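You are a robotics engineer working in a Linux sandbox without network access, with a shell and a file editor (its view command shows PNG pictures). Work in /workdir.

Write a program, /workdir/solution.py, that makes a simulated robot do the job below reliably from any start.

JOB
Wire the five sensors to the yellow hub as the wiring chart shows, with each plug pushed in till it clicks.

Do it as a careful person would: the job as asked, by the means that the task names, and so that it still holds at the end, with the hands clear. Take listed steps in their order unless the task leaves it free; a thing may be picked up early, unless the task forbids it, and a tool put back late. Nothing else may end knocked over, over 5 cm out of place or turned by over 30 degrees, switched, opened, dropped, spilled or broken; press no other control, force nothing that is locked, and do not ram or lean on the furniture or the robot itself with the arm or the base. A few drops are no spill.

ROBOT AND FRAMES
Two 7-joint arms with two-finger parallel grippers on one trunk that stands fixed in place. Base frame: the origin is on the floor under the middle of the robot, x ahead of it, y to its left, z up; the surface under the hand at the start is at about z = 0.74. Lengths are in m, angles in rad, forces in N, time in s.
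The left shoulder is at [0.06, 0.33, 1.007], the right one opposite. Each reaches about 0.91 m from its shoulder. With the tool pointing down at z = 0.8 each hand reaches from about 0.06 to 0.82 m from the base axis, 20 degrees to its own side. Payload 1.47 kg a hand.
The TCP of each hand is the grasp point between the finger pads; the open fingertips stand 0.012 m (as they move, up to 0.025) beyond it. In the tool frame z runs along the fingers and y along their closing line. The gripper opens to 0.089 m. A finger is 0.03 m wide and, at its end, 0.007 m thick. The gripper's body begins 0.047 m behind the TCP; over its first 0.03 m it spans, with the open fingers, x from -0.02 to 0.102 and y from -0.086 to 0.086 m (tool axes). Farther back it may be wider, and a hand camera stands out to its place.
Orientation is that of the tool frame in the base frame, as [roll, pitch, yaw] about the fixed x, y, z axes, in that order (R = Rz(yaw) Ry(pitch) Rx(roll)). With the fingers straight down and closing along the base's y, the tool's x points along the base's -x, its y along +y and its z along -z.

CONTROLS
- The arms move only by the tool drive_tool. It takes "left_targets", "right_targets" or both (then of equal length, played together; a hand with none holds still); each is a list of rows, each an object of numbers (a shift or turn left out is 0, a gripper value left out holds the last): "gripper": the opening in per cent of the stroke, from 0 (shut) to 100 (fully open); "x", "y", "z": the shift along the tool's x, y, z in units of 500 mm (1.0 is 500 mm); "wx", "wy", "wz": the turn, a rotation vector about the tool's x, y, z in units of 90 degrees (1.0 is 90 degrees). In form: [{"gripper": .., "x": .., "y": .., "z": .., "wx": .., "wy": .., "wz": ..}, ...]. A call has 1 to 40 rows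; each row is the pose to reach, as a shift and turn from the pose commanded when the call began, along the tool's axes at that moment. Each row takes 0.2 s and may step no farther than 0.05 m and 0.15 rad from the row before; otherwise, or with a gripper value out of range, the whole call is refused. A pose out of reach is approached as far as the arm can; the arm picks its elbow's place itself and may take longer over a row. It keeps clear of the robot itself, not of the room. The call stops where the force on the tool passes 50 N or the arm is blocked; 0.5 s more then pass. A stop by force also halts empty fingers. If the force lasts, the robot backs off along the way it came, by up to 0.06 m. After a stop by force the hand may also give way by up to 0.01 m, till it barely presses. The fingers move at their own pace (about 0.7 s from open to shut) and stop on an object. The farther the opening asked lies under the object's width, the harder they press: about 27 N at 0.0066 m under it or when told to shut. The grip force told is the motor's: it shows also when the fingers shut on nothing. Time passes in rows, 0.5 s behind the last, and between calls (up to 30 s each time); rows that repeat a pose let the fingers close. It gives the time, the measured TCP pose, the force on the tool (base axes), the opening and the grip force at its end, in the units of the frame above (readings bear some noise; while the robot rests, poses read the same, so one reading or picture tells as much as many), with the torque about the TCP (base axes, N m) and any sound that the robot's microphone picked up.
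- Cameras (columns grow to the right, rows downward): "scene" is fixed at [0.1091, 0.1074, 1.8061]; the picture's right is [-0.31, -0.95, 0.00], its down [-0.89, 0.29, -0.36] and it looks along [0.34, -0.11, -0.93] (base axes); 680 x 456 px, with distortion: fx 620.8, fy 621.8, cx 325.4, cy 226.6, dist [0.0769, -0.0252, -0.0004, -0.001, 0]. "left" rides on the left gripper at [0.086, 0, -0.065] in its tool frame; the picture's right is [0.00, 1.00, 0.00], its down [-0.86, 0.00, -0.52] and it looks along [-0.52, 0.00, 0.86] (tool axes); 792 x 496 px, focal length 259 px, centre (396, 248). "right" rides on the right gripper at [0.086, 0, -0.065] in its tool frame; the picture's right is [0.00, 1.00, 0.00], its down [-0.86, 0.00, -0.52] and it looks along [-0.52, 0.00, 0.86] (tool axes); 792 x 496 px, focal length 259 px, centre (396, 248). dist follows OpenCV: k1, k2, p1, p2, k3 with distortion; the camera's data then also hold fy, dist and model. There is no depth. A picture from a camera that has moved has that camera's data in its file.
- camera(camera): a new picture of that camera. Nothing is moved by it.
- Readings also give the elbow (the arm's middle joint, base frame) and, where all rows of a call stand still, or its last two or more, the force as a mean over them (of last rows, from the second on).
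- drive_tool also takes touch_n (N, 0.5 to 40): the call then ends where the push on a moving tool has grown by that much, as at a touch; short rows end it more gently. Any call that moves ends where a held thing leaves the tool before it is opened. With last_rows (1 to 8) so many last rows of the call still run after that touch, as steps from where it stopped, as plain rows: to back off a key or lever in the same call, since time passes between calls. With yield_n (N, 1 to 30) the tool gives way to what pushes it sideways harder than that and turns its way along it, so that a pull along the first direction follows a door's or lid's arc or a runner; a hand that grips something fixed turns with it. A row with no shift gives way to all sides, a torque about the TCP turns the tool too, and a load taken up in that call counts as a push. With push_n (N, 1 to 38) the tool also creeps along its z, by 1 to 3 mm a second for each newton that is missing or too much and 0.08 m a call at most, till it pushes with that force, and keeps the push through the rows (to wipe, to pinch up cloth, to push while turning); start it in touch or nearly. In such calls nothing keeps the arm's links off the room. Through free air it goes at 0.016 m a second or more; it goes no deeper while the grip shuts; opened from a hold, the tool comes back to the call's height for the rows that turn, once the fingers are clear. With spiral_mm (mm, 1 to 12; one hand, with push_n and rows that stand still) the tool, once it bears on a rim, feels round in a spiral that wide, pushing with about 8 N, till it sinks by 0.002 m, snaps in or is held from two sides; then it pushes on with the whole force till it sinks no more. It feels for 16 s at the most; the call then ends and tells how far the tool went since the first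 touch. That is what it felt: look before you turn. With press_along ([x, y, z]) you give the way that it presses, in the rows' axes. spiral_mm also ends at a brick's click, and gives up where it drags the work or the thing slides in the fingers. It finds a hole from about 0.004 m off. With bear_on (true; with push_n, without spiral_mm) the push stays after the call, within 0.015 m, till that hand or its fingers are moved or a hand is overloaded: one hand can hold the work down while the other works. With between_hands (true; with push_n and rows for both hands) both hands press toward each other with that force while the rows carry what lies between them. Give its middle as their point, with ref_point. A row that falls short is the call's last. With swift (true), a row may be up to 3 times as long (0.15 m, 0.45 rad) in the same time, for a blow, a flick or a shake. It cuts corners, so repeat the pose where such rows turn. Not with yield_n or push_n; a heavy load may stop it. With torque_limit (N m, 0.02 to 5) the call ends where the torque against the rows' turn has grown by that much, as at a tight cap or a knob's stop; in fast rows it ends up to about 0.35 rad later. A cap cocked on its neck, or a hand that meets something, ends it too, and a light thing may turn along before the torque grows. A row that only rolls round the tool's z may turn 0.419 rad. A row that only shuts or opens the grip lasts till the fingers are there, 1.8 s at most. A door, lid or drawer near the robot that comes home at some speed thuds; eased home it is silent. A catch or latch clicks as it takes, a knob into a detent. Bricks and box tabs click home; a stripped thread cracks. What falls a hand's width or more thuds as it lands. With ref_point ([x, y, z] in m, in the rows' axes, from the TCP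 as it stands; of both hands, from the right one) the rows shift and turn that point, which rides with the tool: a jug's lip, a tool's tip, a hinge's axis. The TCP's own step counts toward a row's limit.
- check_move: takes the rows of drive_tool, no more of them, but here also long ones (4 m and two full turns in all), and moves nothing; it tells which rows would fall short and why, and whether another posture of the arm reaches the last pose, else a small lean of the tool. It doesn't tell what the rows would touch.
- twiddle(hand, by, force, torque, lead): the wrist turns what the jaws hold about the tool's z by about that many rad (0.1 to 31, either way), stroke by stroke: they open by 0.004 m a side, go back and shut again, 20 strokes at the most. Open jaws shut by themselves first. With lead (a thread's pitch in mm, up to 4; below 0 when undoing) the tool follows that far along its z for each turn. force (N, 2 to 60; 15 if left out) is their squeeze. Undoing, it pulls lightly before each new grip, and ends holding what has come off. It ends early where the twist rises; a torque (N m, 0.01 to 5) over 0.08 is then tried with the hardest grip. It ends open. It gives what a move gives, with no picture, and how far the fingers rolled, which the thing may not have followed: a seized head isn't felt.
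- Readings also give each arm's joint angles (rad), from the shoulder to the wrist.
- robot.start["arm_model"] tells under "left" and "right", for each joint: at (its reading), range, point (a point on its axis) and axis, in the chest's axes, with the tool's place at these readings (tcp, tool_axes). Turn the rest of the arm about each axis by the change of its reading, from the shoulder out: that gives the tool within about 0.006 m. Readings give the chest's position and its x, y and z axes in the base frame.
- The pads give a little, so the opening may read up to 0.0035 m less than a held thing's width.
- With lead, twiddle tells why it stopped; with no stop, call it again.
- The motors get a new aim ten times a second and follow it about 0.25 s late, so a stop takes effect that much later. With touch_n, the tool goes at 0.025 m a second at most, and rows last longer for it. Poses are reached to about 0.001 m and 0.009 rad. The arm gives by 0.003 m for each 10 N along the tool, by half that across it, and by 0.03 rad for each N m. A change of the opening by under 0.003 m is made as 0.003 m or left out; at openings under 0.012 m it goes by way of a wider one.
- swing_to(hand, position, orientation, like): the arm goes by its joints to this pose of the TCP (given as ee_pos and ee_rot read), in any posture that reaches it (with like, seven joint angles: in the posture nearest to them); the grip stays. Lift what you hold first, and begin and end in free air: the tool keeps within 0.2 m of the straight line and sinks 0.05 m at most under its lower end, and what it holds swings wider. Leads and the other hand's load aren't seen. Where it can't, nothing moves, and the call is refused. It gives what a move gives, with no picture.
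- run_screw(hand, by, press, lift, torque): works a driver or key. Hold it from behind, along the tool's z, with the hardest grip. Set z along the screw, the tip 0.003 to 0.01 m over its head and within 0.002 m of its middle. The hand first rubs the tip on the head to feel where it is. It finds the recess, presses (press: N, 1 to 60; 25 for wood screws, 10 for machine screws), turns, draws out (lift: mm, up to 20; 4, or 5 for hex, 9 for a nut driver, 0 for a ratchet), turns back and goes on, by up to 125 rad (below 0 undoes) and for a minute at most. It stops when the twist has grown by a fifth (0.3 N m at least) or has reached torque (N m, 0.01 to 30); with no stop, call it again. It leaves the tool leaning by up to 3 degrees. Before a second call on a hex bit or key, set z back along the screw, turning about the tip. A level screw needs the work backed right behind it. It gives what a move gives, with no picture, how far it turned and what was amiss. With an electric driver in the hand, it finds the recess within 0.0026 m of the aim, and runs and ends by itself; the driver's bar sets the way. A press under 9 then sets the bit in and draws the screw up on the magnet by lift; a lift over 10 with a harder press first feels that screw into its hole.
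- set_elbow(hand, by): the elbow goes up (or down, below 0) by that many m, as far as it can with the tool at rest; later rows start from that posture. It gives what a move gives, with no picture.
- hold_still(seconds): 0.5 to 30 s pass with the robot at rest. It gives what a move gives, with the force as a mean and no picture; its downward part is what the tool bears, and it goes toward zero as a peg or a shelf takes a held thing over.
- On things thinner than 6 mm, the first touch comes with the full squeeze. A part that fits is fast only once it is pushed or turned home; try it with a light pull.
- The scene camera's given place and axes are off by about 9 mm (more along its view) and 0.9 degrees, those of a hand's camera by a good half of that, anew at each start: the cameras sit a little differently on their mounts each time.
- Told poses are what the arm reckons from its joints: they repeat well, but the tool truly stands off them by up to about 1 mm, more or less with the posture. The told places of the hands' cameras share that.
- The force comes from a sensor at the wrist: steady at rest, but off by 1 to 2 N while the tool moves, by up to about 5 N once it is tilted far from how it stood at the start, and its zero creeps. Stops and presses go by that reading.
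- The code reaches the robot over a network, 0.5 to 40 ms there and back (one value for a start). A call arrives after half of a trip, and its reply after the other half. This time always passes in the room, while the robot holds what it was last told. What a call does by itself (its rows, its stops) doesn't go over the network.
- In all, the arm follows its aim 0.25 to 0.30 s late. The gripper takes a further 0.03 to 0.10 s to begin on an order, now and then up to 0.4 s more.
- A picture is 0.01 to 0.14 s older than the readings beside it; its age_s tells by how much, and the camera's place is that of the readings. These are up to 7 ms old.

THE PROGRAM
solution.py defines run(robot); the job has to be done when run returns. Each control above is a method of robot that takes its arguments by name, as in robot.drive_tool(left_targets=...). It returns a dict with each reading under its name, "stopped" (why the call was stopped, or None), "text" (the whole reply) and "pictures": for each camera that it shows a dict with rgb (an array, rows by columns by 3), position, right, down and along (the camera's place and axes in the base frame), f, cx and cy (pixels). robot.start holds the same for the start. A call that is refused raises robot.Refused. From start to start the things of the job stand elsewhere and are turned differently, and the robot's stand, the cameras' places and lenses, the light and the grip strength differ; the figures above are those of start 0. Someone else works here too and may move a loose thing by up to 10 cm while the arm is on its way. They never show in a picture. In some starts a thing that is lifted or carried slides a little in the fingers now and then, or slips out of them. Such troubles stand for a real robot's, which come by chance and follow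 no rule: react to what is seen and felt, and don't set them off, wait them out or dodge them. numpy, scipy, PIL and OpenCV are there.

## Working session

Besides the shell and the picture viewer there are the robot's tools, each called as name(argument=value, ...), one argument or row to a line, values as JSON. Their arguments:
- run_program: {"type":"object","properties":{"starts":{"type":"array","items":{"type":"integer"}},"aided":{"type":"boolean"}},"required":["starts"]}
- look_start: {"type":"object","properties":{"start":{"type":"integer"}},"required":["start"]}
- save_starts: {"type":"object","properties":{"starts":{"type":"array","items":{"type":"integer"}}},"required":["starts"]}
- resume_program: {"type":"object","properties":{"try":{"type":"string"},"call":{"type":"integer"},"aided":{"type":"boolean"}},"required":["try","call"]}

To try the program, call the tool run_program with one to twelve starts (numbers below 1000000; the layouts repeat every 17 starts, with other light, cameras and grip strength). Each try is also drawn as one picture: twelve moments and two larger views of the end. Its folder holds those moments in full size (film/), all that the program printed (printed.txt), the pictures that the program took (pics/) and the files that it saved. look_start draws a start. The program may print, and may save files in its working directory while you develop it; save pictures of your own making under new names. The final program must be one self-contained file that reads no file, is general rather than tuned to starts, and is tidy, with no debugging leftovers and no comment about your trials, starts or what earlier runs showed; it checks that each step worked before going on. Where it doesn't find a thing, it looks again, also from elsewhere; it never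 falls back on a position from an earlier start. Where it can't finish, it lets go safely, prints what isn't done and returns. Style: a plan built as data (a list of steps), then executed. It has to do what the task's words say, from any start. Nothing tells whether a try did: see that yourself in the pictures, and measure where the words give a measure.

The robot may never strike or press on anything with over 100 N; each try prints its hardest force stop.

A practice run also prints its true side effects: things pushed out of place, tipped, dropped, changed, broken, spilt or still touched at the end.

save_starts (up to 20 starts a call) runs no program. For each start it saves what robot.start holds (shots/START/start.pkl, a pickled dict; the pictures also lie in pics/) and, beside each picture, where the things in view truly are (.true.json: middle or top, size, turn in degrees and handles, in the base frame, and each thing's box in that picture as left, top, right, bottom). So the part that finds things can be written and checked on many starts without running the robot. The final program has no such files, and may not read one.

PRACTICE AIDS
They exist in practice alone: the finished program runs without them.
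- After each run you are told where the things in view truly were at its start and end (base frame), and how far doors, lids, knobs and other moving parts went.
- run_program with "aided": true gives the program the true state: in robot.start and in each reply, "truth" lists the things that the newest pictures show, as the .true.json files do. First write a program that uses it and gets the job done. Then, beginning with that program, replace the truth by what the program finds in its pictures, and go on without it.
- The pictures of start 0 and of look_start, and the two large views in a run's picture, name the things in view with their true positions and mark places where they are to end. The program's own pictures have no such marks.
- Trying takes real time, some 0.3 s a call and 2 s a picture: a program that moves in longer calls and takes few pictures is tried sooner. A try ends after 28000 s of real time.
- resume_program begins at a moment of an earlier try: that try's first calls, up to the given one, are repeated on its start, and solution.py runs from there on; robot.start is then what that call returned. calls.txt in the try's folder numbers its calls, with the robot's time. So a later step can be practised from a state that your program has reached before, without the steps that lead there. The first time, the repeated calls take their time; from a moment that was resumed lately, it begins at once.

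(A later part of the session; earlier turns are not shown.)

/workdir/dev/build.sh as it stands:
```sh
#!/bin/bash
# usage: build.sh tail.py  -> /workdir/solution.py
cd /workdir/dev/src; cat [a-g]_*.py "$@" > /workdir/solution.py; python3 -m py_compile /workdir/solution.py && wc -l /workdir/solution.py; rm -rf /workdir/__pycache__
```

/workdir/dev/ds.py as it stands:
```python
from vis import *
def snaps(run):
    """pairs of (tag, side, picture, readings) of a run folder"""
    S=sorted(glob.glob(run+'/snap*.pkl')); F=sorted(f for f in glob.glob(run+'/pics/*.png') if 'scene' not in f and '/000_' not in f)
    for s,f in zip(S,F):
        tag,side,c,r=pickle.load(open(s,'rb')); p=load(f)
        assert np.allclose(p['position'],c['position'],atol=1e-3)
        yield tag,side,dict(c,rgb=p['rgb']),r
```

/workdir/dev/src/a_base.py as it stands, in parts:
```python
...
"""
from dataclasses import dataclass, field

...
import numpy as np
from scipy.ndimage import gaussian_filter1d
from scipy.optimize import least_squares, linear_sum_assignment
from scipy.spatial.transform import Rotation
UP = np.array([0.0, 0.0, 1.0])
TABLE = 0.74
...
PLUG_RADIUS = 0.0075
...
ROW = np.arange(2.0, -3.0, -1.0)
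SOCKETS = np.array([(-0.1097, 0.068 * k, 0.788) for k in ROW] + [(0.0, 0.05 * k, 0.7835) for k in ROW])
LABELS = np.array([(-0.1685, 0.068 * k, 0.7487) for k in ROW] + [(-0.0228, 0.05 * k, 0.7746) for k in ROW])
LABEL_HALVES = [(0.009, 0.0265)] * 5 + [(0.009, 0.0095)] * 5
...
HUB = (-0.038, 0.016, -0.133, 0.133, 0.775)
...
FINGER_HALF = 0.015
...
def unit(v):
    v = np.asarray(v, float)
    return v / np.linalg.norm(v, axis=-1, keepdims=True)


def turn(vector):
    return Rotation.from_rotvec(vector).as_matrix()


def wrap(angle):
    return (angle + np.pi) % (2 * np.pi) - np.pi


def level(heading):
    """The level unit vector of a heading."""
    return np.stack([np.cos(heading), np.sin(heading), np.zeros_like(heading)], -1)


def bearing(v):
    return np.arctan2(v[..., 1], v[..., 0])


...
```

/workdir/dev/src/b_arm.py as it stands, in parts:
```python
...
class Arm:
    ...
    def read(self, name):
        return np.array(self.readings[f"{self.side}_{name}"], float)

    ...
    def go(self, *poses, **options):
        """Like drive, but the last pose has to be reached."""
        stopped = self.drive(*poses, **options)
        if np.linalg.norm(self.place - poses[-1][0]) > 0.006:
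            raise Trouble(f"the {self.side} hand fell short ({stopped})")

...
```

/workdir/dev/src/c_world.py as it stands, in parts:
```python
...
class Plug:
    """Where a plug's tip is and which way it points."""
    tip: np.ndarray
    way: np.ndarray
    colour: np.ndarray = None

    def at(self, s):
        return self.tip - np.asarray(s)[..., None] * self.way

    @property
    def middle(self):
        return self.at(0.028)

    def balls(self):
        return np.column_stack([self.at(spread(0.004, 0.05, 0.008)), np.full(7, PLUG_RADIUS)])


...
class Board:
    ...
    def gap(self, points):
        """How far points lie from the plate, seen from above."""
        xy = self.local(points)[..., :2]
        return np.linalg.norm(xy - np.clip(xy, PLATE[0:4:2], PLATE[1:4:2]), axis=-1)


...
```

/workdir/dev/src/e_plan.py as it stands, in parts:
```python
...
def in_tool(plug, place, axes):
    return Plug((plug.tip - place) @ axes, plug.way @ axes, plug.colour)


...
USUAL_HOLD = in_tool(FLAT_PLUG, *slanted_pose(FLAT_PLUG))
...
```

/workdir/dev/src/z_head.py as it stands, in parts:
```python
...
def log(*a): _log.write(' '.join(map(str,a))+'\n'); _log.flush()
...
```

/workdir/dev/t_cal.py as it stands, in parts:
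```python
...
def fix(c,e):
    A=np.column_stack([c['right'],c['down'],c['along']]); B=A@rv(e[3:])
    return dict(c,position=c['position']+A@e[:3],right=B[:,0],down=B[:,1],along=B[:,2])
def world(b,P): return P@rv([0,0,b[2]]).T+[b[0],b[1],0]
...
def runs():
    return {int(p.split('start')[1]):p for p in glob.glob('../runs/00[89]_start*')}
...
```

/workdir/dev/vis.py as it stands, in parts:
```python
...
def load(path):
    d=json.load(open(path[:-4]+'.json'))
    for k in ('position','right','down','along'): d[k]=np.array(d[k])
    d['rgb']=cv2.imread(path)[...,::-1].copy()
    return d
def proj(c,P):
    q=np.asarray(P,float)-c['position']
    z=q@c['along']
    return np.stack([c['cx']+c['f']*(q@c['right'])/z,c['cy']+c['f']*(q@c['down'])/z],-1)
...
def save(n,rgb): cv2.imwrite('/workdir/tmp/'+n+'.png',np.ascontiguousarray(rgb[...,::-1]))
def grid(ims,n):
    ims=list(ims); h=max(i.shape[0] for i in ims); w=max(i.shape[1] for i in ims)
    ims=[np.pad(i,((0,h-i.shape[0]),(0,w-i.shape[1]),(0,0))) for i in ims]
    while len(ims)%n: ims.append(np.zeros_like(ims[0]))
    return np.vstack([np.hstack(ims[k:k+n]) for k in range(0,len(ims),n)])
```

View /workdir/tmp/a.png

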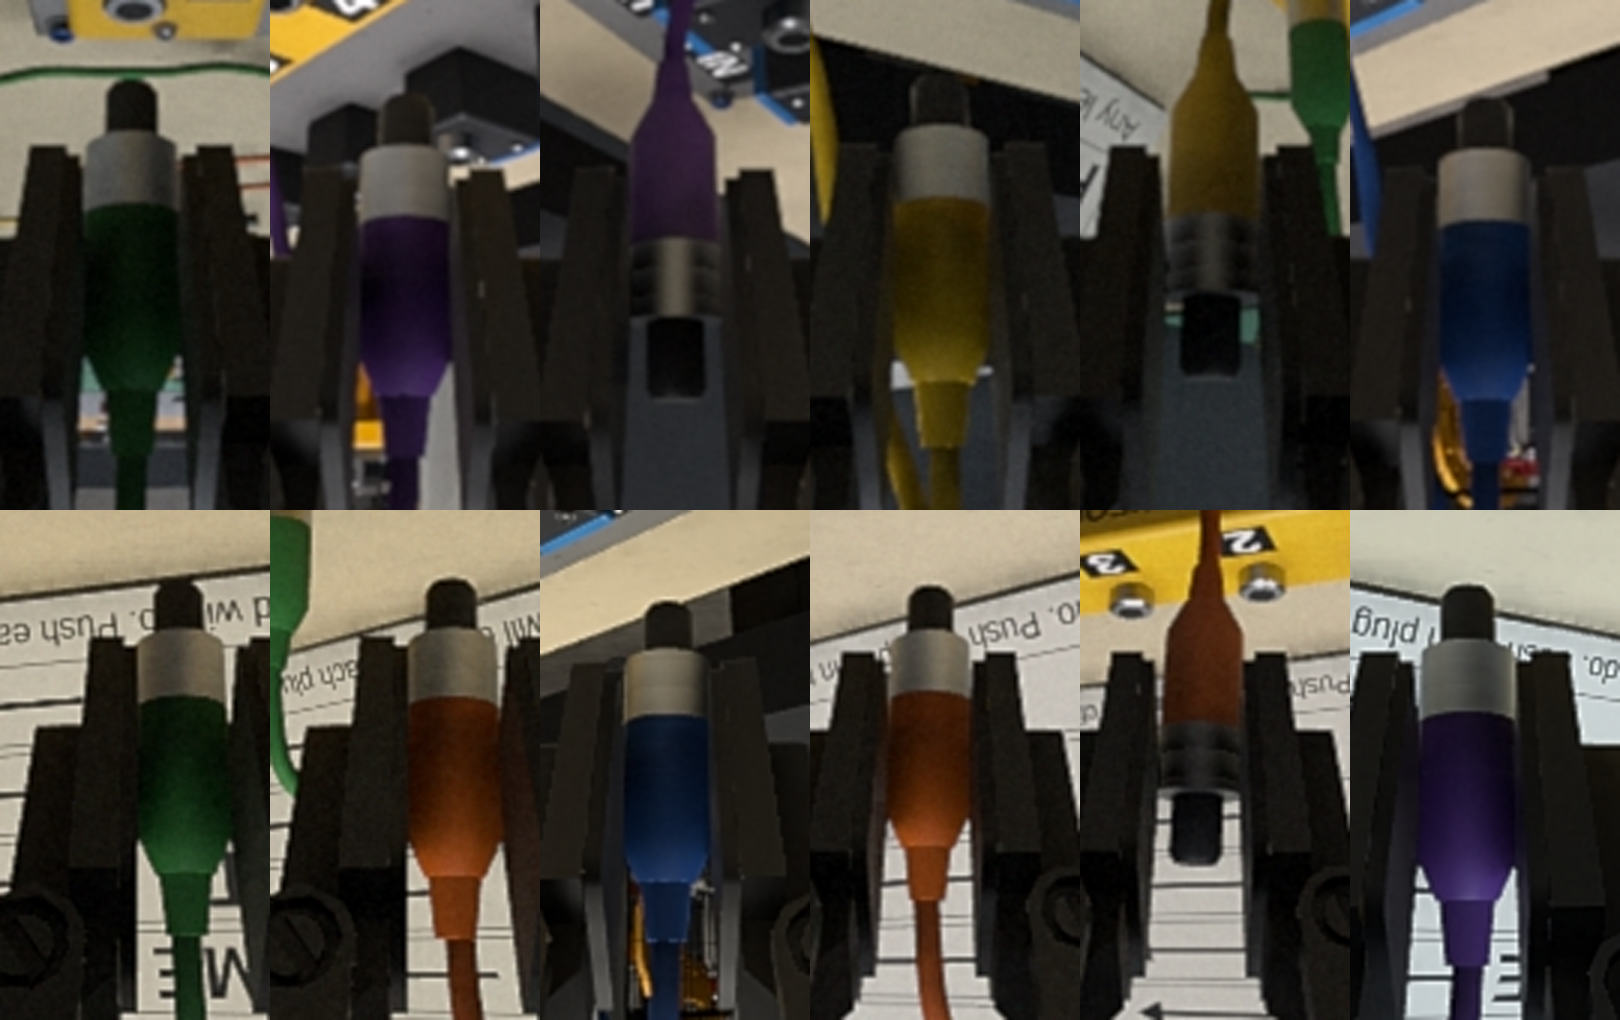

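```bash
cd /workdir
cd dev; cat t_fing.py; python3 t_fing.py
```

```text
from t_cal import *
D=pickle.load(open('cal.pkl','rb'))
NOM=dict(position=np.array([0.086,0,-0.065]),right=np.array([0,1.,0]),down=np.array([-0.8561,0,-0.5168]),along=np.array([-0.5168,0,0.8561]))
ims=[]
for i,path in sorted(runs().items()):
    if i==14: continue
    x,views,obs=D[i]; f=sorted(glob.glob(path+'/pics/*.png'))[3:5]; out=[]
    for h,n in enumerate(f):
        c=load(n); c.update(NOM); c=fix(c,x[3+6*h:9+6*h])
        for sg in (-1,1):
            u,v=np.meshgrid(np.arange(-0.005,0.030,0.0001),np.arange(0.035,0.065,0.0001),indexing='ij')
            uv=proj(c,np.stack([np.full_like(u,0.015),sg*v,u],-1)).astype(np.float32)
            g=cv2.remap(c['rgb'][...,0].astype(np.float32),uv[...,0],uv[...,1],cv2.INTER_CUBIC)
            d=gaussian_filter1d(g[:,115:145].mean(1),4,order=1); z=u[d.argmax(),0]
            k=d.argmax(); d=gaussian_filter1d(g[k-40:k-15].mean(0),4,order=1)
            out+=[z*1e3,v[0,d.argmax()]*1e3*sg]
            if i in(0,10): ims.append(np.clip((g/255)**.5*255,0,255).astype(np.uint8)[::-1])
    print(i,np.round(out,1))
save('a',np.repeat(np.hstack(ims[:4])[...,None],3,2))
0 [  9.4 -51.6   9.2  51.8   9.8 -51.4  11.8  51.5]
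1 [  9.7 -50.3   9.9  55.8  11.1 -51.2  12.2  52.2]
2 [  9.7 -51.    9.9  52.3  10.1 -51.2  10.3  52.4]
3 [  7.1 -52.3   7.2  51.1  10.6 -50.8  10.8  52.2]
4 [  8.2 -63.9   8.2  51.5  10.5 -51.8  10.2  51.6]
5 [ 10.7 -55.9  10.3  49.8  12.  -52.2  12.3  52.8]
6 [  9.7 -51.3   9.8  51.5  10.8 -50.9  11.   36.3]
7 [  9.7 -51.3   9.8  51.3  10.5 -51.5  10.8  51.6]
8 [  8.  -51.7   8.5  51.1  11.4 -52.2  11.3  51.9]
9 [  9.5 -50.9   9.3  52.1  10.7 -51.9  10.7  51.5]
10 [  8.  -53.9   7.9  53.9  11.1 -52.8  10.8  51.5]
11 [  9.6 -50.9   9.7  51.8  10.2 -51.   10.7  51.6]
12 [  9.7 -51.5   9.3  51.3  10.2 -51.9   9.6  51.9]
13 [  9.4 -50.8   9.4  62.   10.4 -51.5  10.2  51.8]
15 [ 10.  -55.3   9.7  51.9  10.5 -52.4  10.4  51.6]
16 [  9.8 -51.6   9.6  51.5  10.9 -52.1  10.7  51.7]/workdir/dev/t_fing.py:17: RuntimeWarning: invalid value encountered in sqrt
  if i in(0,10): ims.append(np.clip((g/255)**.5*255,0,255).astype(np.uint8)[::-1])
/workdir/dev/t_fing.py:17: RuntimeWarning: invalid value encountered in cast
  if i in(0,10): ims.append(np.clip((g/255)**.5*255,0,255).astype(np.uint8)[::-1])
```

```bash
cd /workdir/dev; python3 -c "
from vis import *
from t_cal import runs
R=runs(); ims=[]
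for i in (5,14):
    f=sorted(glob.glob(R[i]+'/pics/*.png'))
    ims+=[cv2.resize(load(f[k])['rgb'],None,fx=0.6,fy=0.6,interpolation=cv2.INTER_AREA) for k in (0,3,6,7,8,9)]
save('a',grid(ims,3))"
```

```text
(no output)
```

View /workdir/tmp/a.png

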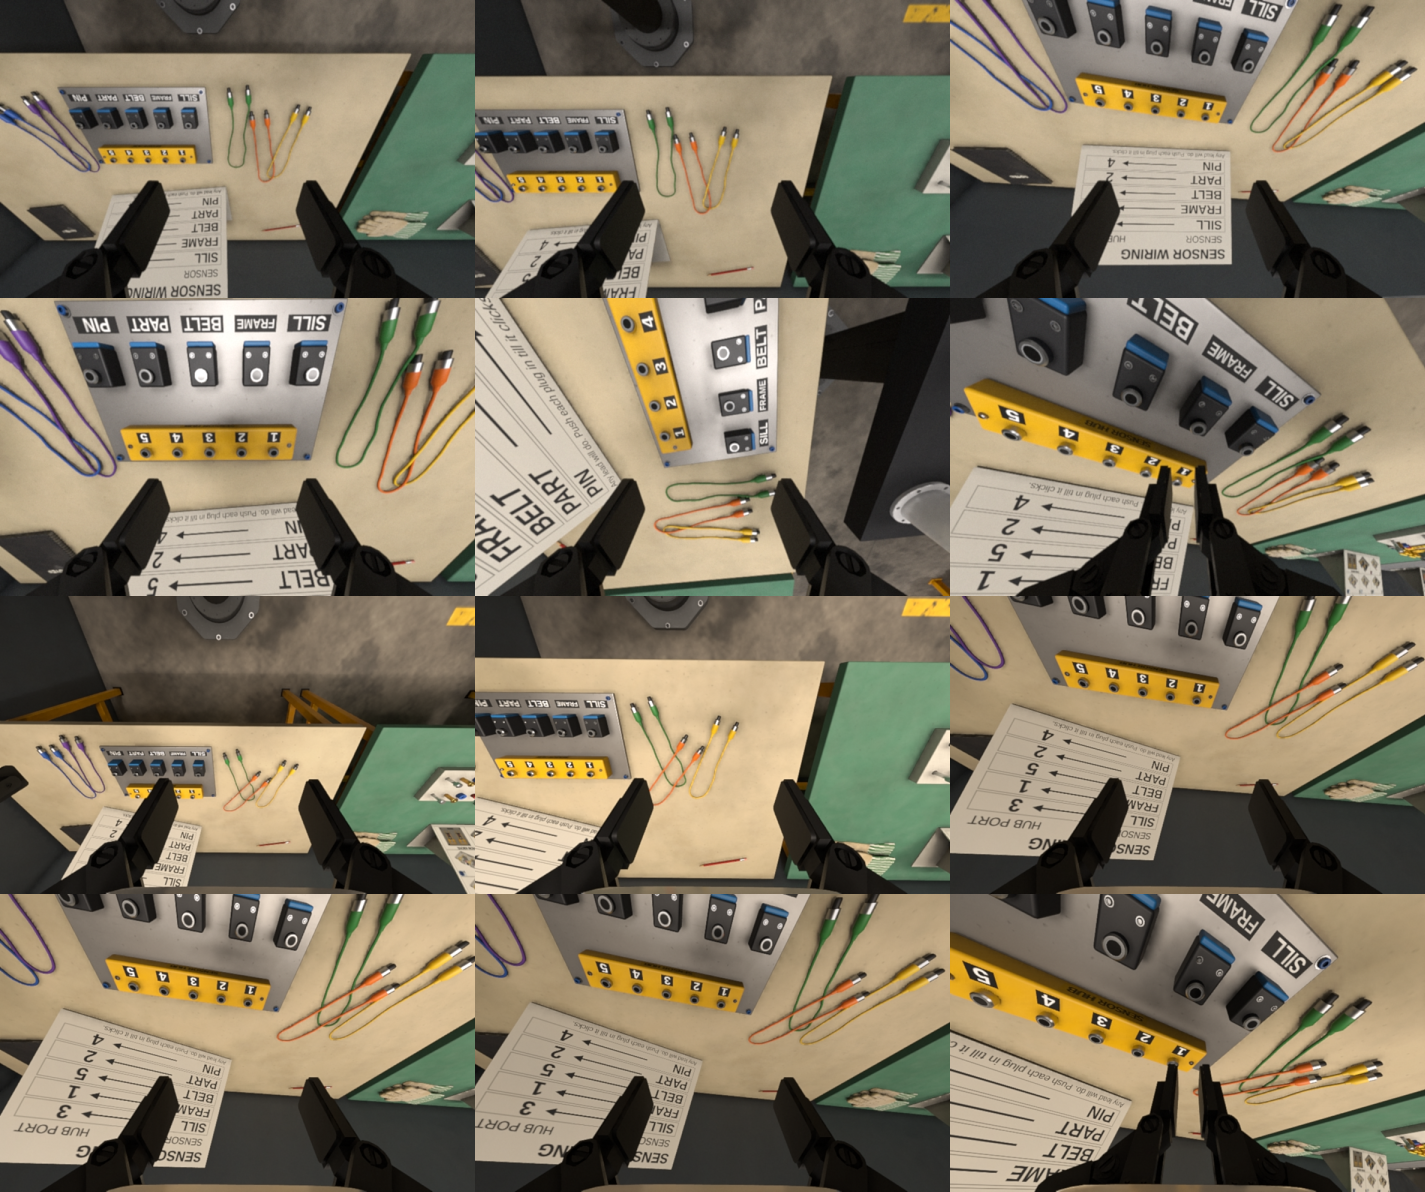

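```bash
cd /workdir/dev; cat > t_col.py <<'E'
from t_cal import *
D=pickle.load(open('cal.pkl','rb'))
def chroma(rgb):
    L=np.log(rgb.astype(np.float32)+10); return np.stack([L[...,0]-L[...,1],L[...,2]-L[...,1],L.mean(-1)],-1)
out={}
for i,path in sorted(runs().items()):
    if i==14: continue
    x,views,obs=D[i]; f=sorted(glob.glob(path+'/pics/*.png')); T={}
    for n in ('scene','left','right'):
        for t in json.load(open(f'../shots/{i}/pics/000_{n}.true.json'))['things']: T[(t['name'],tuple(t['centre']))]=t
    for h in (0,1):
        c=fix(load(f[3+h]),x[3+6*h:9+6*h]); ch=chroma(cv2.GaussianBlur(c['rgb'],(0,0),0.7))
        def at(P):
            uv=np.round(proj(c,P)).astype(int).reshape(-1,2); ok=(uv[:,0]>0)&(uv[:,0]<792)&(uv[:,1]>0)&(uv[:,1]<496); return np.median(ch[uv[ok,1],uv[ok,0]],0)
        X,Y=np.meshgrid(np.arange(-0.18,0.1,0.01),np.arange(0.2,0.45,0.01)*(1-2*h)); tb=at(world(x[:3],np.stack([X,Y,X*0+.74],-1)))
        out.setdefault('table',[]).append(tb)
        out.setdefault('plate',[]).append(at(world(x[:3],np.array([[-0.06,y*(1-2*h),.7485] for y in(.15,.16,.17)])))-tb)
        out.setdefault('hub',[]).append(at(world(x[:3],np.array([[-0.01,y*(1-2*h),.775] for y in(.025,.075)])))-tb)
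        for t in T.values():
            if 'plug' in t['name'] and (t['centre'][1]>0)==(h==0):
                y=np.radians(t['yaw']-90); d=np.array([np.cos(y),np.sin(y),0]); p=np.array(t['centre'])
                for nm,s in ((t['name'],35),('nut',18),('nose',5)): out.setdefault(nm,[]).append(at(np.array([p+d*(23.5-s+k)/1e3+[0,0,.003] for k in(-2,0,2)]))-tb)
for k,v in out.items(): print(f'{k:12s}',*[np.round(np.percentile(np.array(v)[:,j],[2,50,98]),2) for j in range(3)])
E
python3 t_col.py
```

```text
table        [0.02 0.08 0.12] [-0.25 -0.18 -0.11] [4.98 5.15 5.32]
plate        [-0.06 -0.05 -0.04] [0.13 0.14 0.15] [-0.25 -0.15 -0.  ]
hub          [0.07 0.14 0.17] [-1.22 -1.1  -0.89] [-0.33 -0.2  -0.11]
yellow plug  [0.07 0.11 0.12] [-1.32 -1.16 -0.94] [-0.4  -0.3  -0.25]
nut          [-0.1  -0.08 -0.04] [0.13 0.17 0.2 ] [-0.36  0.21  0.46]
nose         [-0.08 -0.06 -0.01] [0.   0.15 0.18] [-1.01 -0.72 -0.51]
orange plug  [0.49 0.53 0.57] [-0.73 -0.58 -0.44] [-0.47 -0.4  -0.27]
green plug   [-0.75 -0.67 -0.08] [-0.44 -0.37  0.19] [-0.67 -0.59  0.23]
purple plug  [0.26 0.31 0.34] [0.75 0.84 0.88] [-0.41 -0.35 -0.24]
blue plug    [-0.57 -0.51 -0.42] [0.65 0.7  0.73] [-0.66 -0.53 -0.37]
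```

```bash
cd /workdir/dev/src
python3 - <<'E'
s=open('a_base.py').read()
s=s.replace("from scipy.ndimage import gaussian_filter1d\n","from scipy.ndimage import gaussian_filter1d, map_coordinates\n")
s=s.replace("(-0.1097, 0.068 * k, 0.788) for k in ROW] + [(0.0, 0.05 * k, 0.7835)","(-0.1097, 0.068 * k, 0.788) for k in ROW] + [(0.0, 0.05 * k, 0.7835)")
s+='''def climb(score, start, steps, halvings=4):
    """Pattern search: the parameters near start with the best score, and that score."""
    best, steps = np.array(start, float), np.array(steps, float)
    moves = grid(*[[0, -1, 1] if step else [0] for step in steps])
    for _ in range(60):
        scores = score(best + moves * steps)
        best += moves[scores.argmax()] * steps
        if scores.argmax() == 0:
            steps, halvings = steps / 2, halvings - 1
            if halvings < 0:
                break
    return best, scores.max()


'''
open('a_base.py','w').write(s)
s=open('c_world.py').read()
s=s.replace("    way: np.ndarray\n    colour: np.ndarray = None\n","    way: np.ndarray\n    hue: float = 0.0\n    match: float = 1.0\n").replace("    colour: np.ndarray\n","    hue: float\n")
open('c_world.py','w').write(s)
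s=open('e_plan.py').read()
s=s.replace("plug.way @ axes, plug.colour)","plug.way @ axes, plug.hue)")
open('e_plan.py','w').write(s)
E
cat > d1_view.py <<'E'
# ---------------------------------------------------------------- pictures

FREE_ROWS = 278  # the fingers never show above this row of a hand camera's picture


class View:
    """A hand camera's picture with the pose it was taken from; mount corrects how the camera sits."""

    def __init__(self, picture, tool=None, mount=np.zeros(6), neutral=np.zeros(2)):
        self.rgb = np.asarray(picture["rgb"], np.float32)
        self.told_place = np.array(picture["position"], float)
        self.told_axes = np.column_stack([picture[name] for name in ("right", "down", "along")])
        self.focal, self.centre = picture["f"], np.array([picture["cx"], picture["cy"]], float)
        self.tool, self.neutral = tool, neutral
        self.remount(mount)

    def remount(self, mount):
        self.place, self.axes = self.told_place + self.told_axes @ mount[:3], self.told_axes @ turn(mount[3:])
        return self

    def project(self, points):
        local = (points - self.place) @ self.axes
        return self.centre + self.focal * local[..., :2] / np.maximum(local[..., 2:], 1e-4)

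    def rays(self, pixels):
        """Directions through pixels, scaled to unit depth."""
        flat = (np.asarray(pixels, float) - self.centre) / self.focal
        return flat @ self.axes[:, :2].T + self.axes[:, 2]

    def on_level(self, pixels, z):
        rays = self.rays(pixels)
        return self.place + rays * (z - self.place[2]) / np.minimum(rays[..., 2:], -1e-3)

    def shows(self, points, rows=FREE_ROWS):
        pixels = self.project(points)
        return ((pixels > 2) & (pixels < [self.rgb.shape[1] - 3, rows])).all(-1)

    def sample(self, image, points):
        return map_coordinates(image, np.moveaxis(self.project(points)[..., ::-1], -1, 0), order=1)

    def patch(self, image, middle, first, second, halves, step):
        """A rectified piece of a plane, and its points."""
        a, b = (np.arange(-round(half / step), round(half / step) + 1) * step for half in halves)
        points = middle + a[:, None, None] * first + b[:, None] * second
        return self.sample(image, points), points

    @cached_property
    def red(self):
        return np.ascontiguousarray(self.rgb[..., 0])

    @cached_property
    def logs(self):
        return np.log(cv2.GaussianBlur(self.rgb, (0, 0), 0.6) + 10)

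    @cached_property
    def light(self):
        return self.logs.mean(2)

    @cached_property
    def chroma(self):
        """Red and blue against green, as complex numbers: the angle is the hue, the size the vividness."""
        cast = self.logs[..., ::2] - self.logs[..., 1:2] - self.neutral.astype(np.float32)
        return cast[..., 0] + 1j * cast[..., 1]

    def coloured(self, hue):
        """From 0 to 1: how surely each pixel has this hue."""
        turned = self.chroma * np.complex64(np.exp(-1j * hue))
        return np.clip((turned.real - 0.2) / 0.3, 0, 1) * np.clip((0.42 - np.abs(np.angle(turned))) / 0.2, 0, 1)


def table_cast(view):
    """The chroma halfway between the table's and plain grey, from a view in which the table prevails."""
    logs = view.logs[view.light > np.percentile(view.light, 60)]
    return np.median(logs[:, ::2] - logs[:, 1:2], axis=0) + [-0.03, 0.07]


def edge(profile, step, around, reach, blur):
    """The offset from a profile's middle of its steepest rise within reach of around, or None."""
    slope = gaussian_filter1d(profile, blur / step, order=1)
    offsets = (np.arange(len(slope)) - (len(slope) - 1) / 2) * step
    inside = np.flatnonzero(np.abs(offsets - around) < reach)
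    k = inside[slope[inside].argmax()]
    if k in (inside[0], inside[-1]) or slope[k] <= 0:
        return None
    return offsets[k] + 0.5 * step * (slope[k - 1] - slope[k + 1]) / (slope[k - 1] - 2 * slope[k] + slope[k + 1])


E
cat > d2_board.py <<'E'
# ---------------------------------------------------------------- finding the board

YELLOW = np.radians(-84)


def rough_board(views):
    """The board's pose from the yellow bar of its hub, or None."""
    step = 0.004
    xs, ys = np.arange(0.25, 1.0, step), np.arange(-0.6, 0.6, step)
    points = grid(xs, ys, [HUB[4] - 0.003]).reshape(len(xs), len(ys), 3)
    yellow = np.max([view.sample(view.coloured(YELLOW), points) for view in views], axis=0)
    u, v = np.mgrid[-50:51, -50:51] * step
    best = 0.3, None
    for yaw in np.radians(np.arange(-50, 51, 2)):
        a, b = np.abs(u * np.cos(yaw) + v * np.sin(yaw)), np.abs(v * np.cos(yaw) - u * np.sin(yaw))
        bar, around = (a < 0.028) & (b < 0.135), (a < 0.06) & (b < 0.17) & ((a > 0.036) | (b > 0.143))
        fit = cv2.filter2D(yellow, -1, (bar / bar.sum() - around / around.sum()).astype(np.float32))
        i, j = np.unravel_index(fit.argmax(), fit.shape)
        if fit[i, j] > best[0]:
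            best = fit[i, j], Board(xs[i] + 0.012 * np.cos(yaw), ys[j] + 0.012 * np.sin(yaw), yaw)
    return best[1]


def label_shifts(view, board, slack):
    """Where each dark label shows, as a shift from its expected place; NaN for those not found."""
    step, (ahead, left, _) = 0.001, turn(board.yaw * UP).T
    fits = []
    for middle, halves in zip(board.world(LABELS), LABEL_HALVES):
        n, m = (round(half / step) for half in halves)
        image, points = view.patch(view.red, middle, ahead, left, ((n + 36) * step, (m + 36) * step), step)
        image = cv2.morphologyEx(np.log(image + 15), cv2.MORPH_OPEN, np.ones((5, 5)))
        u, v = np.mgrid[-n - 4:n + 5, -m - 4:m + 5]
        out = np.maximum(np.abs(u) - n, np.abs(v) - m)
        contrasts = []
        for side in (u >= n - 3, -u >= n - 3, v >= m - 3, -v >= m - 3):
            outer = side & (out > 0) & (out < 4) & ((np.abs(u) <= n) | (np.abs(v) <= m))
            inner = side & (out < 0) & (out > -3)
            kernel = (outer / outer.sum() - inner / inner.sum()).astype(np.float32)
            contrasts.append(cv2.matchTemplate(image, kernel, cv2.TM_CCORR))
        whole = cv2.erode(view.shows(points).astype(np.uint8), np.ones(u.shape, np.uint8))[n + 4:-n - 4, m + 4:-m - 4]
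        fits.append(np.maximum(np.mean(contrasts, 0) + np.min(contrasts, 0), 0) * whole)
    votes = sum(cv2.GaussianBlur(cv2.dilate(np.minimum(fit, 1.5), np.ones((slack, slack))), (0, 0), 2) for fit in fits)
    cells = np.moveaxis(np.indices(votes.shape), 0, -1)
    near = np.linalg.norm(cells - cells.reshape(-1, 2)[votes.argmax()], axis=2) <= slack
    shifts = np.full((len(fits), 3), np.nan)
    for shift, fit in zip(shifts, fits):
        if (fit * near).max() > 0.4:
            shift[:] = (cells.reshape(-1, 2)[(fit * near).argmax()] - 32) * step @ np.array([ahead, left])
    return shifts


def label_pixels(view, board, slack):
    """The pixel of each label's middle, from its four edges; NaN for those not found."""
    step, reach, (ahead, left, _) = 0.00025, 0.003, turn(board.yaw * UP).T
    pixels, rim = np.full((len(LABELS), 2), np.nan), 28
    for pixel, middle, halves in zip(pixels, board.world(LABELS) + label_shifts(view, board, slack), LABEL_HALVES):
        if np.isnan(middle[0]):
            continue
        image, points = view.patch(view.red, middle, ahead, left, np.add(halves, 0.005), step)
        profiles = np.percentile(image[:, rim:-rim], 15, axis=1), np.percentile(image[rim:-rim], 30, axis=0)
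        sides = [edge(sign * profile, step, sign * half, reach, 0.0005)
                 for profile, half in zip(profiles, halves) for sign in (-1, 1)]
        if None in sides or not view.shows(points[16:-16, 16:-16]).all():
            continue
        sides = np.reshape(sides, (2, 2))
        if (np.abs(sides[:, 1] - sides[:, 0] - np.multiply(2, halves)) < [0.003, 0.005]).all():
            pixel[:] = view.project(middle + sides.mean(1) @ np.array([ahead, left]))
    return pixels


FINGER_CORNERS = np.array([(FINGER_HALF, -0.0517, 0.0101), (FINGER_HALF, 0.0517, 0.0101)])  # of the open hand


def finger_pixels(views):
    """The pixels of the open fingers' outer corners, from the brightest that the views show around them."""
    view, brightest = views[0], np.max([view.red for view in views], axis=0)
    place, axes = view.tool
    pixels, step = np.full((2, 2), np.nan), 0.0001
    for pixel, corner in zip(pixels, FINGER_CORNERS):
        middle, onward, outward = place + axes @ corner, axes[:, 2], axes[:, 1] * np.sign(corner[1])
        image, _ = view.patch(brightest, middle, onward, outward, (0.01, 0.01), step)
        end = edge(image[:, 50:80].mean(1), step, 0, 0.005, 0.0004)
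        if end is not None:
            row = round(100 + end / step)
            side = edge(image[row - 40:row - 15].mean(0), step, 0, 0.003, 0.0004)
            if side is not None:
                pixel[:] = view.project(middle + end * onward + side * outward)
    return pixels


def calibrate(views, board):
    """The board's pose and each hand camera's mount from lists of views, one list a hand; None if in doubt."""
    shots = [(hand, view) for hand, own in enumerate(views) for view in own]
    x = np.r_[board.x, board.y, board.yaw, np.zeros(12 + 3 * len(shots))]

    def mounted(x):
        return [view.remount(x[3 + 6 * hand:9 + 6 * hand]) for hand, view in shots]

    def misses(x):
        marks = Board(*x[:3]).world(LABELS)
        parts = [view.project(marks + slip) - seen for view, slip, seen in zip(mounted(x), x[15:].reshape(-1, 3), labels)]
        parts += [(own[0].project(own[0].tool[0] + FINGER_CORNERS @ own[0].tool[1].T) - seen) / 2
                  for own, seen in zip(views, fingers)]
        priors = x[3:15] / np.tile([0.005, 0.005, 0.01, 0.01, 0.01, 0.01], 2), x[15:] / 0.0005
        return np.concatenate([np.nan_to_num(np.vstack(parts).ravel()) / 0.2, *priors])

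    fingers = np.full((2, 2, 2), np.nan)
    for slack in (13, 9, 7):
        labels = np.array([label_pixels(view, Board(*x[:3]), slack) for view in mounted(x)])
        if slack < 9:
            fingers = [finger_pixels(own) for own in views]
        x = least_squares(misses, x, loss="soft_l1", x_scale=0.001).x
    agree = (np.abs(misses(x)[:labels.size]).reshape(labels.shape) < 4).all(2) & np.isfinite(labels[..., 0])
    hands = np.array([hand for hand, _ in shots])
    if min(agree[hands == hand].sum() for hand in (0, 1)) < 12:
        return None
    return Board(*x[:3]), x[3:15].reshape(2, 6)


E
cat > d4_plugs.py <<'E'
# ---------------------------------------------------------------- finding plugs

def plug_pattern():
    """Sample points of a plug: distance from the tip, offset sideways and toward the eye, and weights."""
    body, tail = np.arange(26.5, 44, 2.8), [52, 55, 58]
    groups = [(grid(body, [-6, -3, 0, 3, 6], [7.5]), 0.30, 0), (grid([26.5], [-4, 0, 4], [7.5]), 0.15, 0),
              (grid(tail, [-1, 1], [3]), 0.15, 0), (grid([47], [-3.5, 3.5], [5.5]), 0.05, 0),
              (grid([23.3], [-4, 0, 4], [7.5]), -0.15, 0), (grid([14, 18, 21], [-5, 0, 5], [7.5]), -0.15, 0),
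              (grid(body, [-9.5, 9.5], [7.5]), -0.25, 0), (grid(tail, [-5.5, 5.5], [3]), -0.15, 0),
              (grid([3, 6, 9], [-2.5, 2.5], [4.5]), -0.1, 0.15), (grid([2, 5], [-8, 8], [4.5]), 0, -0.1)]
    s, side, radius = np.vstack([points for points, _, _ in groups]).T / 1000
    weights = np.vstack([np.tile([colour, dark], (len(points), 1)) / len(points) for points, colour, dark in groups])
    return s, side, np.sqrt(np.maximum(radius ** 2 - side ** 2, 0)), weights.T / 0.8


PATTERN = plug_pattern()


def posed(params):
    """Plugs from rows of the body's x, y, z, heading and rise."""
    way = level(params[..., 3]) * np.cos(params[..., 4:]) + UP * np.sin(params[..., 4:])
    return Plug(params[..., :3] + 0.036 * way, way)


def plug_score(views, hue):
    """A function that rates rows of plug parameters by how well the views bear them out, up to about 1."""
    s, side, toward, weights = PATTERN
    masks = [(cv2.GaussianBlur(view.coloured(hue), (0, 0), 0.8),
              np.clip((np.percentile(view.light[::4, ::4], 75) - view.light - 0.2) / 0.5, 0, 1)) for view in views]

    def score(params):
        plugs, total = posed(params), 0
        for view, images in zip(views, masks):
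            across = unit(np.cross(plugs.way, view.place - params[:, :3]))[:, None]
            way = plugs.way[:, None]
            points = plugs.tip[:, None] - s[:, None] * way + side[:, None] * across + toward[:, None] * np.cross(across, way)
            total = total + sum(view.sample(image, points) @ weight for image, weight in zip(images, weights))
        return total / len(views)
    return score


def blobs(view, hue):
    """Pixels in the middle of patches of this hue that are about as thick as a plug's body on the table."""
    mask = cv2.morphologyEx((view.coloured(hue) > 0.4).astype(np.uint8), cv2.MORPH_CLOSE, np.ones((3, 3)))
    thickness = cv2.GaussianBlur(cv2.distanceTransform(mask, cv2.DIST_L2, 5), (0, 0), 1)
    pixels = np.argwhere((thickness > 2.2) & (thickness == cv2.dilate(thickness, np.ones((9, 9)))))[:, ::-1]
    depth = (view.on_level(pixels, TABLE + PLUG_RADIUS) - view.place) @ view.axes[:, 2]
    radius = thickness[pixels[:, 1], pixels[:, 0]] * depth / view.focal
    return pixels[(radius > 0.0045) & (radius < 0.0125) & (depth < 0.6)]


def distinct(plugs):
    kept = []
    for plug in sorted(plugs, key=lambda plug: -plug.match):
        if all(np.linalg.norm(plug.at(0.036) - other.at(0.036)) > 0.0125 for other in kept):
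            kept.append(plug)
    return kept


def lying_plugs(view, hue, board):
    """The plugs of this hue that lie flat on the table, the surest first."""
    score, plugs = plug_score([view], hue), []
    for middle in view.on_level(blobs(view, hue), TABLE + PLUG_RADIUS):
        if board.gap(middle) > 0:
            trials = np.array([[*(middle + ahead * level(heading)), heading, 0]
                               for heading in HEADINGS for ahead in (-0.004, 0, 0.004)])
            scores = score(trials)
            if scores.max() > 0.35:
                params, match = climb(score, trials[scores.argmax()], [0.0012, 0.0012, 0, 0.08, 0], 3)
                plug = posed(params)
                seen = view.sample(view.chroma, plug.at(np.array([0.03, 0.035, 0.04])) + 0.005 * UP)
                plugs.append(Plug(plug.tip, plug.way, np.angle(seen.mean()), match))
    return distinct([plug for plug in plugs if plug.match > 0.55])


def all_lying_plugs(view, board):
    hues = {round(plug.hue, 1) for hue in np.radians(np.arange(0, 360, 15)) for plug in lying_plugs(view, hue, board)}
    return distinct([plug for hue in hues for plug in lying_plugs(view, hue, board)])


E
sed -i 's/^from dataclasses import dataclass, field/from dataclasses import dataclass, field\nfrom functools import cached_property/' a_base.py
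sed -i 's/cat \[a-g\]_\*.py/cat [a-g]*_*.py/' ../build.sh
../build.sh; cd ..
cat > h.py <<'E'
import pickle,json,time,os,glob,sys
for _f in sorted(glob.glob('/workdir/dev/src/[a-g]*_*.py')): exec(compile(open(_f).read(),_f,'exec'))
np.set_printoptions(linewidth=220,suppress=True,precision=3)
import vis
def tool_of(p):
    A=np.column_stack([p['right'],p['down'],p['along']]); N=np.column_stack([[0,1,0],[-0.8561,0,-0.5168],[-0.5168,0,0.8561]])
    R=A@N.T; return p['position']-R@[0.086,0,-0.065],R
def truth(i):
    T={}
    for n in ('scene','left','right'):
        for t in json.load(open(f'/workdir/shots/{i}/pics/000_{n}.true.json'))['things']: T[(t['name'],tuple(t['centre']))]=t
    return list(T.values())
BOARDS={0:(.545,-.05),1:(.595,0),2:(.595,-.15),3:(.695,0),4:(.595,0),5:(.595,-.05),6:(.695,0),7:(.595,0),8:(.695,0),9:(.645,-.1),10:(.645,-.15),11:(.545,-.05),12:(.695,-.1),13:(.595,-.1),14:(.745,-.1),15:(.695,-.1),16:(.595,-.1)}
E
cat > t_v1.py <<'E'
from h import *
R={int(p.split('start')[1]):p for p in glob.glob('../runs/00[89]_start*')}
for i,p in sorted(R.items()):
    f=sorted(glob.glob(p+'/pics/*.png')); P=[vis.load(x) for x in f]; t=time.time()
    cast=[table_cast(View(P[k])) for k in (0,1)]
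    V=[View(c,tool_of(c),neutral=cast['right' in n]) for c,n in zip(P,f)]
    b0=rough_board(V[:2]); b=rough_board([V[7],V[11]])
    r=calibrate([[V[6],V[7],V[8]],[V[10],V[11],V[12]]],b)
    if r is None: print(i,'FAIL',b0,b); continue
    board,mount=r; t1=time.time()-t
    print(i,'rough',np.round((np.array([b0.x,b0.y])-BOARDS[i])*1e3),'cal',np.round((np.array([board.x,board.y])-BOARDS[i])*1e3,1),round(board.yaw*1e3,1),np.round(mount.ravel()*1e3).astype(int),end=' ')
    t=time.time(); found=[]
    for h in (0,1): found+=[q for q in all_lying_plugs(V[3+h].remount(mount[h]),board) if (board.local(q.tip)[1]>0)==(h==0)]
    T=[x for x in truth(i) if 'plug' in x['name']]; e=[]
    for q in found:
        x=min(T,key=lambda x:np.linalg.norm(x['centre']-q.at(0.0235))); d=np.linalg.norm(x['centre']-q.at(0.0235))
        e.append((d*1e3,abs(np.degrees(wrap(bearing(q.way)-np.radians(x['yaw']-90)))),q.match))
    e=np.array(e); print(len(found),'err max',np.round(e.max(0)[:2],1),'match',np.round(np.sort(e[:,2])[:3],2),f'{t1:.1f}s {time.time()-t:.1f}s')
E
python3 t_v1.py
```

```text
891 /workdir/solution.py
0 rough [-3. -2.] cal [-1.   0.2] -0.9 [  0   0   6  -7   3   3   0  -4   3 -12   1   2] 10 err max [4.2 0.7] match [0.7  0.74 0.77] 1.1s 0.9s
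1 rough [-1.  0.] cal [-0.7  0.2] -3.2 [-5 -3 16 -1  3  8 -2 -2  1 -9  6 -6] 10 err max [2.6 0.6] match [0.76 0.76 0.77] 1.1s 0.7s
2 rough [-5. -2.] cal [-1.4  0.4] -2.9 [-4  0  8  4 -5 -2  8 -2  6 -7  1 -4] 11 err max [258.3  13.9] match [0.61 0.68 0.72] 1.1s 0.8s
3 rough [-17.   0.] cal [-1.4  0.3] -0.5 [  2  -1 -14  -1   4  -6   3   2   8  -3  -3   6] 10 err max [6.1 0.9] match [0.76 0.78 0.82] 1.0s 0.7s
4 rough [-5.  8.] cal [-1.6 -0.4] 1.4 [ -1  -3  -6  -5 -18  -1   2  -2 -10   0  -7  -1] 10 err max [4.4 1. ] match [0.63 0.69 0.71] 1.0s 0.7s
5 rough [-5.  2.] cal [ 0.1 -0.3] -0.5 [  3   3   5   6   1   3  -5   6  11   5  -1 -19] 10 err max [5.  3.4] match [0.74 0.76 0.77] 1.1s 0.7s
6 rough [-9.  4.] cal [-0.6  0.5] -1.7 [  1  -2  -6   4  -2 -15  -2   2  -1   9   0   5] 10 err max [3.3 1.6] match [0.81 0.81 0.81] 1.1s 0.7s
7 rough [-1.  4.] cal [-0.4 -0.6] 0.6 [ 0 -2  2 -3 -2 -1 -4 -3  6  1 -5 -9] 10 err max [3.  1.6] match [0.73 0.79 0.8 ] 1.0s 0.6s
8 rough [-9.  0.] cal [-1.7 -0.1] -1.5 [ -2   1  -2   2  10 -14  -5  -2  -1   6   4   1] 10 err max [5.2 2.4] match [0.76 0.81 0.81] 1.0s 0.7s
9 rough [ 1. -4.] cal [-1.3  0.8] -3.0 [  6  -2   3   4   0  -7  -3   0   2  10   6 -10] 10 err max [  3.  179.4] match [0.78 0.79 0.79] 1.0s 0.7s
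10 rough [-7.  2.] cal [-1.5 -0.2] 3.6 [  3  -5 -16   3  12  -6   0   0   9  -8   3   0] 10 err max [5.  1.7] match [0.78 0.78 0.79] 1.0s 0.7s
11 rough [-3.  6.] cal [-0.9  0.7] -0.1 [ -2   2   6  -3  -7   5  -2  -5   2 -12 -13  -4] 10 err max [3.4 0.9] match [0.73 0.75 0.77] 1.1s 0.6s
12 rough [-17.   3.] cal [-1.2  0.5] -1.6 [ -2  -7   3  -4 -11 -10   1   7  -2 -13   3   0] 10 err max [5.1 0.9] match [0.81 0.83 0.84] 1.0s 0.8s
13 rough [-5.  8.] cal [-1.5  0.3] 1.1 [-7  4  3  3 -6 -3  3 -1 -6  3 -4 13] 10 err max [4. 1.] match [0.77 0.78 0.8 ] 1.0s 0.7s
14 rough [-23. -48.] cal [ -1.2 -49.6] -0.2 [-1  0  0  3  2 -9  0 10 -6 -3  0  1] 10 err max [2.6 1.4] match [0.77 0.77 0.78] 0.9s 0.8s
15 rough [-17.  -8.] cal [-1.7 -0.8] -0.5 [ 5  3 -1 -3 11  6 -1  6 -5  2 -7  4] 10 err max [3.6 1. ] match [0.68 0.75 0.78] 1.1s 0.9s
16 rough [-9.  0.] cal [-0.6  0.2] 2.3 [  3   3   3 -10   2   0   3   5   5   1   6  10] 10 err max [3.8 1. ] match [0.81 0.82 0.82] 1.1s 0.7s
```

```bash
cd /workdir/dev; sed -i 's/14:(.745,-.1)/14:(.745,-.15)/' h.py src/z_head.py; cat > t_v2.py <<'E'
from h import *
R={int(p.split('start')[1]):p for p in glob.glob('../runs/00[89]_start*')}
CAL={}; E=[]
for i,p in sorted(R.items()):
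    f=sorted(glob.glob(p+'/pics/*.png')); P=[vis.load(x) for x in f]
    cast=[table_cast(View(P[k])) for k in (0,1)]
    V=[View(c,tool_of(c),neutral=cast['right' in n]) for c,n in zip(P,f)]
    board,mount=calibrate([[V[6],V[7],V[8]],[V[10],V[11],V[12]]],rough_board([V[7],V[11]]))
    CAL[i]=((board.x,board.y,board.yaw),mount,cast)
    T=[x for x in truth(i) if 'plug' in x['name']]
    for h in (0,1):
        v=V[3+h].remount(mount[h])
        for q in all_lying_plugs(v,board):
            x=min(T,key=lambda x:np.linalg.norm(x['centre']-q.at(0.0235))); d=(q.at(0.0235)-x['centre'])*1e3
            r=unit(v.place-q.middle)
            if np.linalg.norm(d)>20: print('false',i,q); continue
            E.append((d@q.way,d@np.cross(UP,q.way),r@q.way,r@np.cross(UP,q.way),q.hue))
pickle.dump(CAL,open('cal2.pkl','wb'))
E=np.array(E); print(E[:,:2].mean(0),E[:,:2].std(0))
for k in (0,1): print(np.polyfit(E[:,2+k],E[:,k],1))
for hue in (-84,-49,-146,66,127):
    s=np.abs(wrap(E[:,4]-np.radians(hue)))<0.3; print(hue,E[s,:2].mean(0),E[s,:2].std(0),np.degrees(np.percentile(E[s,4],[0,50,100])))
E
python3 t_v2.py
```

```text
false 2 Plug(tip=array([0.577, 0.499, 0.747]), way=array([-0.946, -0.323,  0.   ]), hue=np.float32(-1.306815), match=np.float64(0.6105827558467345))
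[2.841 0.384] [1.152 0.982]
[3.745 1.894]
[1.072 0.376]
-84 [3.182 0.485] [1.139 0.839] [-86.041 -82.961 -81.005]
-49 [2.498 0.102] [0.845 1.023] [-56.83  -47.683 -40.525]
-146 [2.962 0.531] [1.164 1.187] [-146.801 -144.96  -143.975]
66 [2.876 0.329] [1.326 0.99 ] [65.093 66.614 68.001]
127 [2.667 0.454] [1.093 0.699] [122.675 126.102 127.744]
```

```bash
cd /workdir/dev; cat >> h.py <<'E'
from ds import snaps
CAL=pickle.load(open('/workdir/dev/cal2.pkl','rb')) if os.path.exists('/workdir/dev/cal2.pkl') else None
HUES=dict(yellow=-83,orange=-48,green=-145,purple=66.6,blue=126)
def views(run):
    i=int(run.split('start')[1]); b,mount,cast=CAL[i]
    for tag,side,c,r in snaps(run):
        h=side=='right'; tool=np.array(r[side+'_ee_pos']),Rotation.from_euler('xyz',r[side+'_ee_rot']).as_matrix()
        yield tag,View(c,tool,mount[int(h)],cast[h]),Board(*b),r
E
cat > t_v3.py <<'E'
from h import *
E=[]
for run in sorted(glob.glob('../runs/010_*')):
    for tag,v,board,r in views(run):
        if tag not in('above','behind','left it'): continue
        for x in r['truth']:
            if 'plug' in x['name'] and np.linalg.norm((x['centre']-v.tool[0])[:2])<0.06 and x['centre'][2]<0.75 and v.shows(np.array(x['centre'])):
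                Q=lying_plugs(v,np.radians(HUES[x['name'].split()[0]]),board)
                q=min(Q,key=lambda q:np.linalg.norm(x['centre']-q.at(0.0235)),default=None)
                if q is None or np.linalg.norm(x['centre']-q.at(0.0235))>0.01: print('miss',run,tag,x['name'],x['centre'],v.project(np.array(x['centre']))); continue
                d=(q.at(0.0235)-x['centre'])*1e3; rr=unit(v.place-q.middle)
                E.append((d@q.way,d@np.cross(UP,q.way),np.degrees(wrap(2*(bearing(q.way)-np.radians(x['yaw']-90)))/2),q.match,rr@q.way,tag=='behind'))
E=np.array(E)
for s in (E[:,5]==1,(E[:,5]==0)&(E[:,4]>0),(E[:,5]==0)&(E[:,4]<0)): print(s.sum(),E[s].mean(0),E[s].std(0))
E
python3 t_v3.py
```

```text
0 [nan nan nan nan nan nan] [nan nan nan nan nan nan]
27 [ 2.78  -0.019 -1.034  0.869  0.408  0.   ] [0.93  0.557 1.247 0.024 0.04  0.   ]
22 [ 2.647 -0.572 -0.206  0.898 -0.43   0.   ] [0.66  0.878 1.314 0.013 0.022 0.   ]/workdir/dev/t_v3.py:14: RuntimeWarning: Mean of empty slice.
  for s in (E[:,5]==1,(E[:,5]==0)&(E[:,4]>0),(E[:,5]==0)&(E[:,4]<0)): print(s.sum(),E[s].mean(0),E[s].std(0))
numpy/_core/_methods.py:136: RuntimeWarning: invalid value encountered in divide
  ret = um.true_divide(
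numpy/_core/_methods.py:222: RuntimeWarning: Degrees of freedom <= 0 for slice
  ret = _var(a, axis=axis, dtype=dtype, out=out, ddof=ddof,
numpy/_core/_methods.py:180: RuntimeWarning: invalid value encountered in divide
  arrmean = um.true_divide(arrmean, div, out=arrmean,
numpy/_core/_methods.py:211: RuntimeWarning: invalid value encountered in divide
  ret = um.true_divide(
```

```bash
cd /workdir/dev; cat > t_v4.py <<'E'
from h import *
ims=[];E=[]
for run in sorted(glob.glob('../runs/010_*')):
    for tag,v,board,r in views(run):
        if tag!='hover': continue
        x=min((x for x in r['truth'] if 'plug' in x['name']),key=lambda x:np.linalg.norm(x['centre']-v.tool[0]))
        if x['tilt']>20: continue
        way=v.tool[1]@USUAL_HOLD.way; tip=x['centre']+0.0235*way
        across=unit(np.cross(way,v.place-tip)); toward=np.cross(across,way); out=[]
        for s0,rad,sign,img in ((0,0.0035,-1,v.light),(0.012,0.0075,1,v.light),(0.024,0.0075,1,np.abs(v.chroma)),(0.024,0.0075,-1,v.light)):
            im,_=v.patch(img,tip-s0*way+rad*toward,-way,across,(0.008,0.002),0.0001)
            e=edge(sign*im.mean(1),0.0001,0,0.005,0.0004); out.append(np.nan if e is None else (s0+e)*1e3)
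        h=in_tool(Plug(tip,way),*v.tool); E.append(out); print(np.round(out,1),h.tip*1e3,(USUAL_HOLD.tip-h.tip)@USUAL_HOLD.way*1e3)
        im=np.stack([v.patch(v.rgb[...,k],tip-0.03*way,-way,across,(0.036,0.012),0.0001)[0] for k in range(3)],-1)
        im=np.clip((im/255)**0.6*255,0,255).astype(np.uint8); im[60::100,:30]=255; ims.append(im)
print(np.nanmedian(E,0),np.nanstd(E,0)); vis.save('a',np.hstack(ims[:6]))
E
python3 t_v4.py
```

```text
[-2.4 10.3 22.2 22. ] [ 7.178 -0.195 47.886] 1.3504790754625629
[-3.5 11.6 23.6 23.3] [ 7.892  0.286 49.669] -0.5505525511743127
[-1.4 10.2 22.2 22. ] [ 7.421  0.056 49.302] 0.0031745166120906946
[ 0.6 11.  23.3 23. ] [ 6.386  0.016 50.084] -0.1563755337244287
[-1.4  9.8 21.6 21.3] [ 5.361  0.059 49.222] 1.1021588805537839
[ 0.6 10.8 22.7 22.5] [ 6.291 -0.114 49.033] 0.8015987021505079
[ 1.5 11.5 23.5 23.2] [ 7.671  0.421 47.831] 1.1521182651518875
[-0.6  9.5 21.6 21.3] [ 6.558 -0.196 51.279] -1.277373292677532
[ 1.5 12.1 23.9 23.7] [ 7.612 -0.188 49.212] -0.014594210020661495
[ 0.4 10.7 22.7 22.4] [ 7.487  0.431 51.182] -1.6578700375691806
[ 0.9 11.4 23.3 23. ] [ 5.043  0.094 49.246] 1.2409714983323494
[ 0.429 10.817 22.737 22.506] [1.57  0.787 0.779 0.762]
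```

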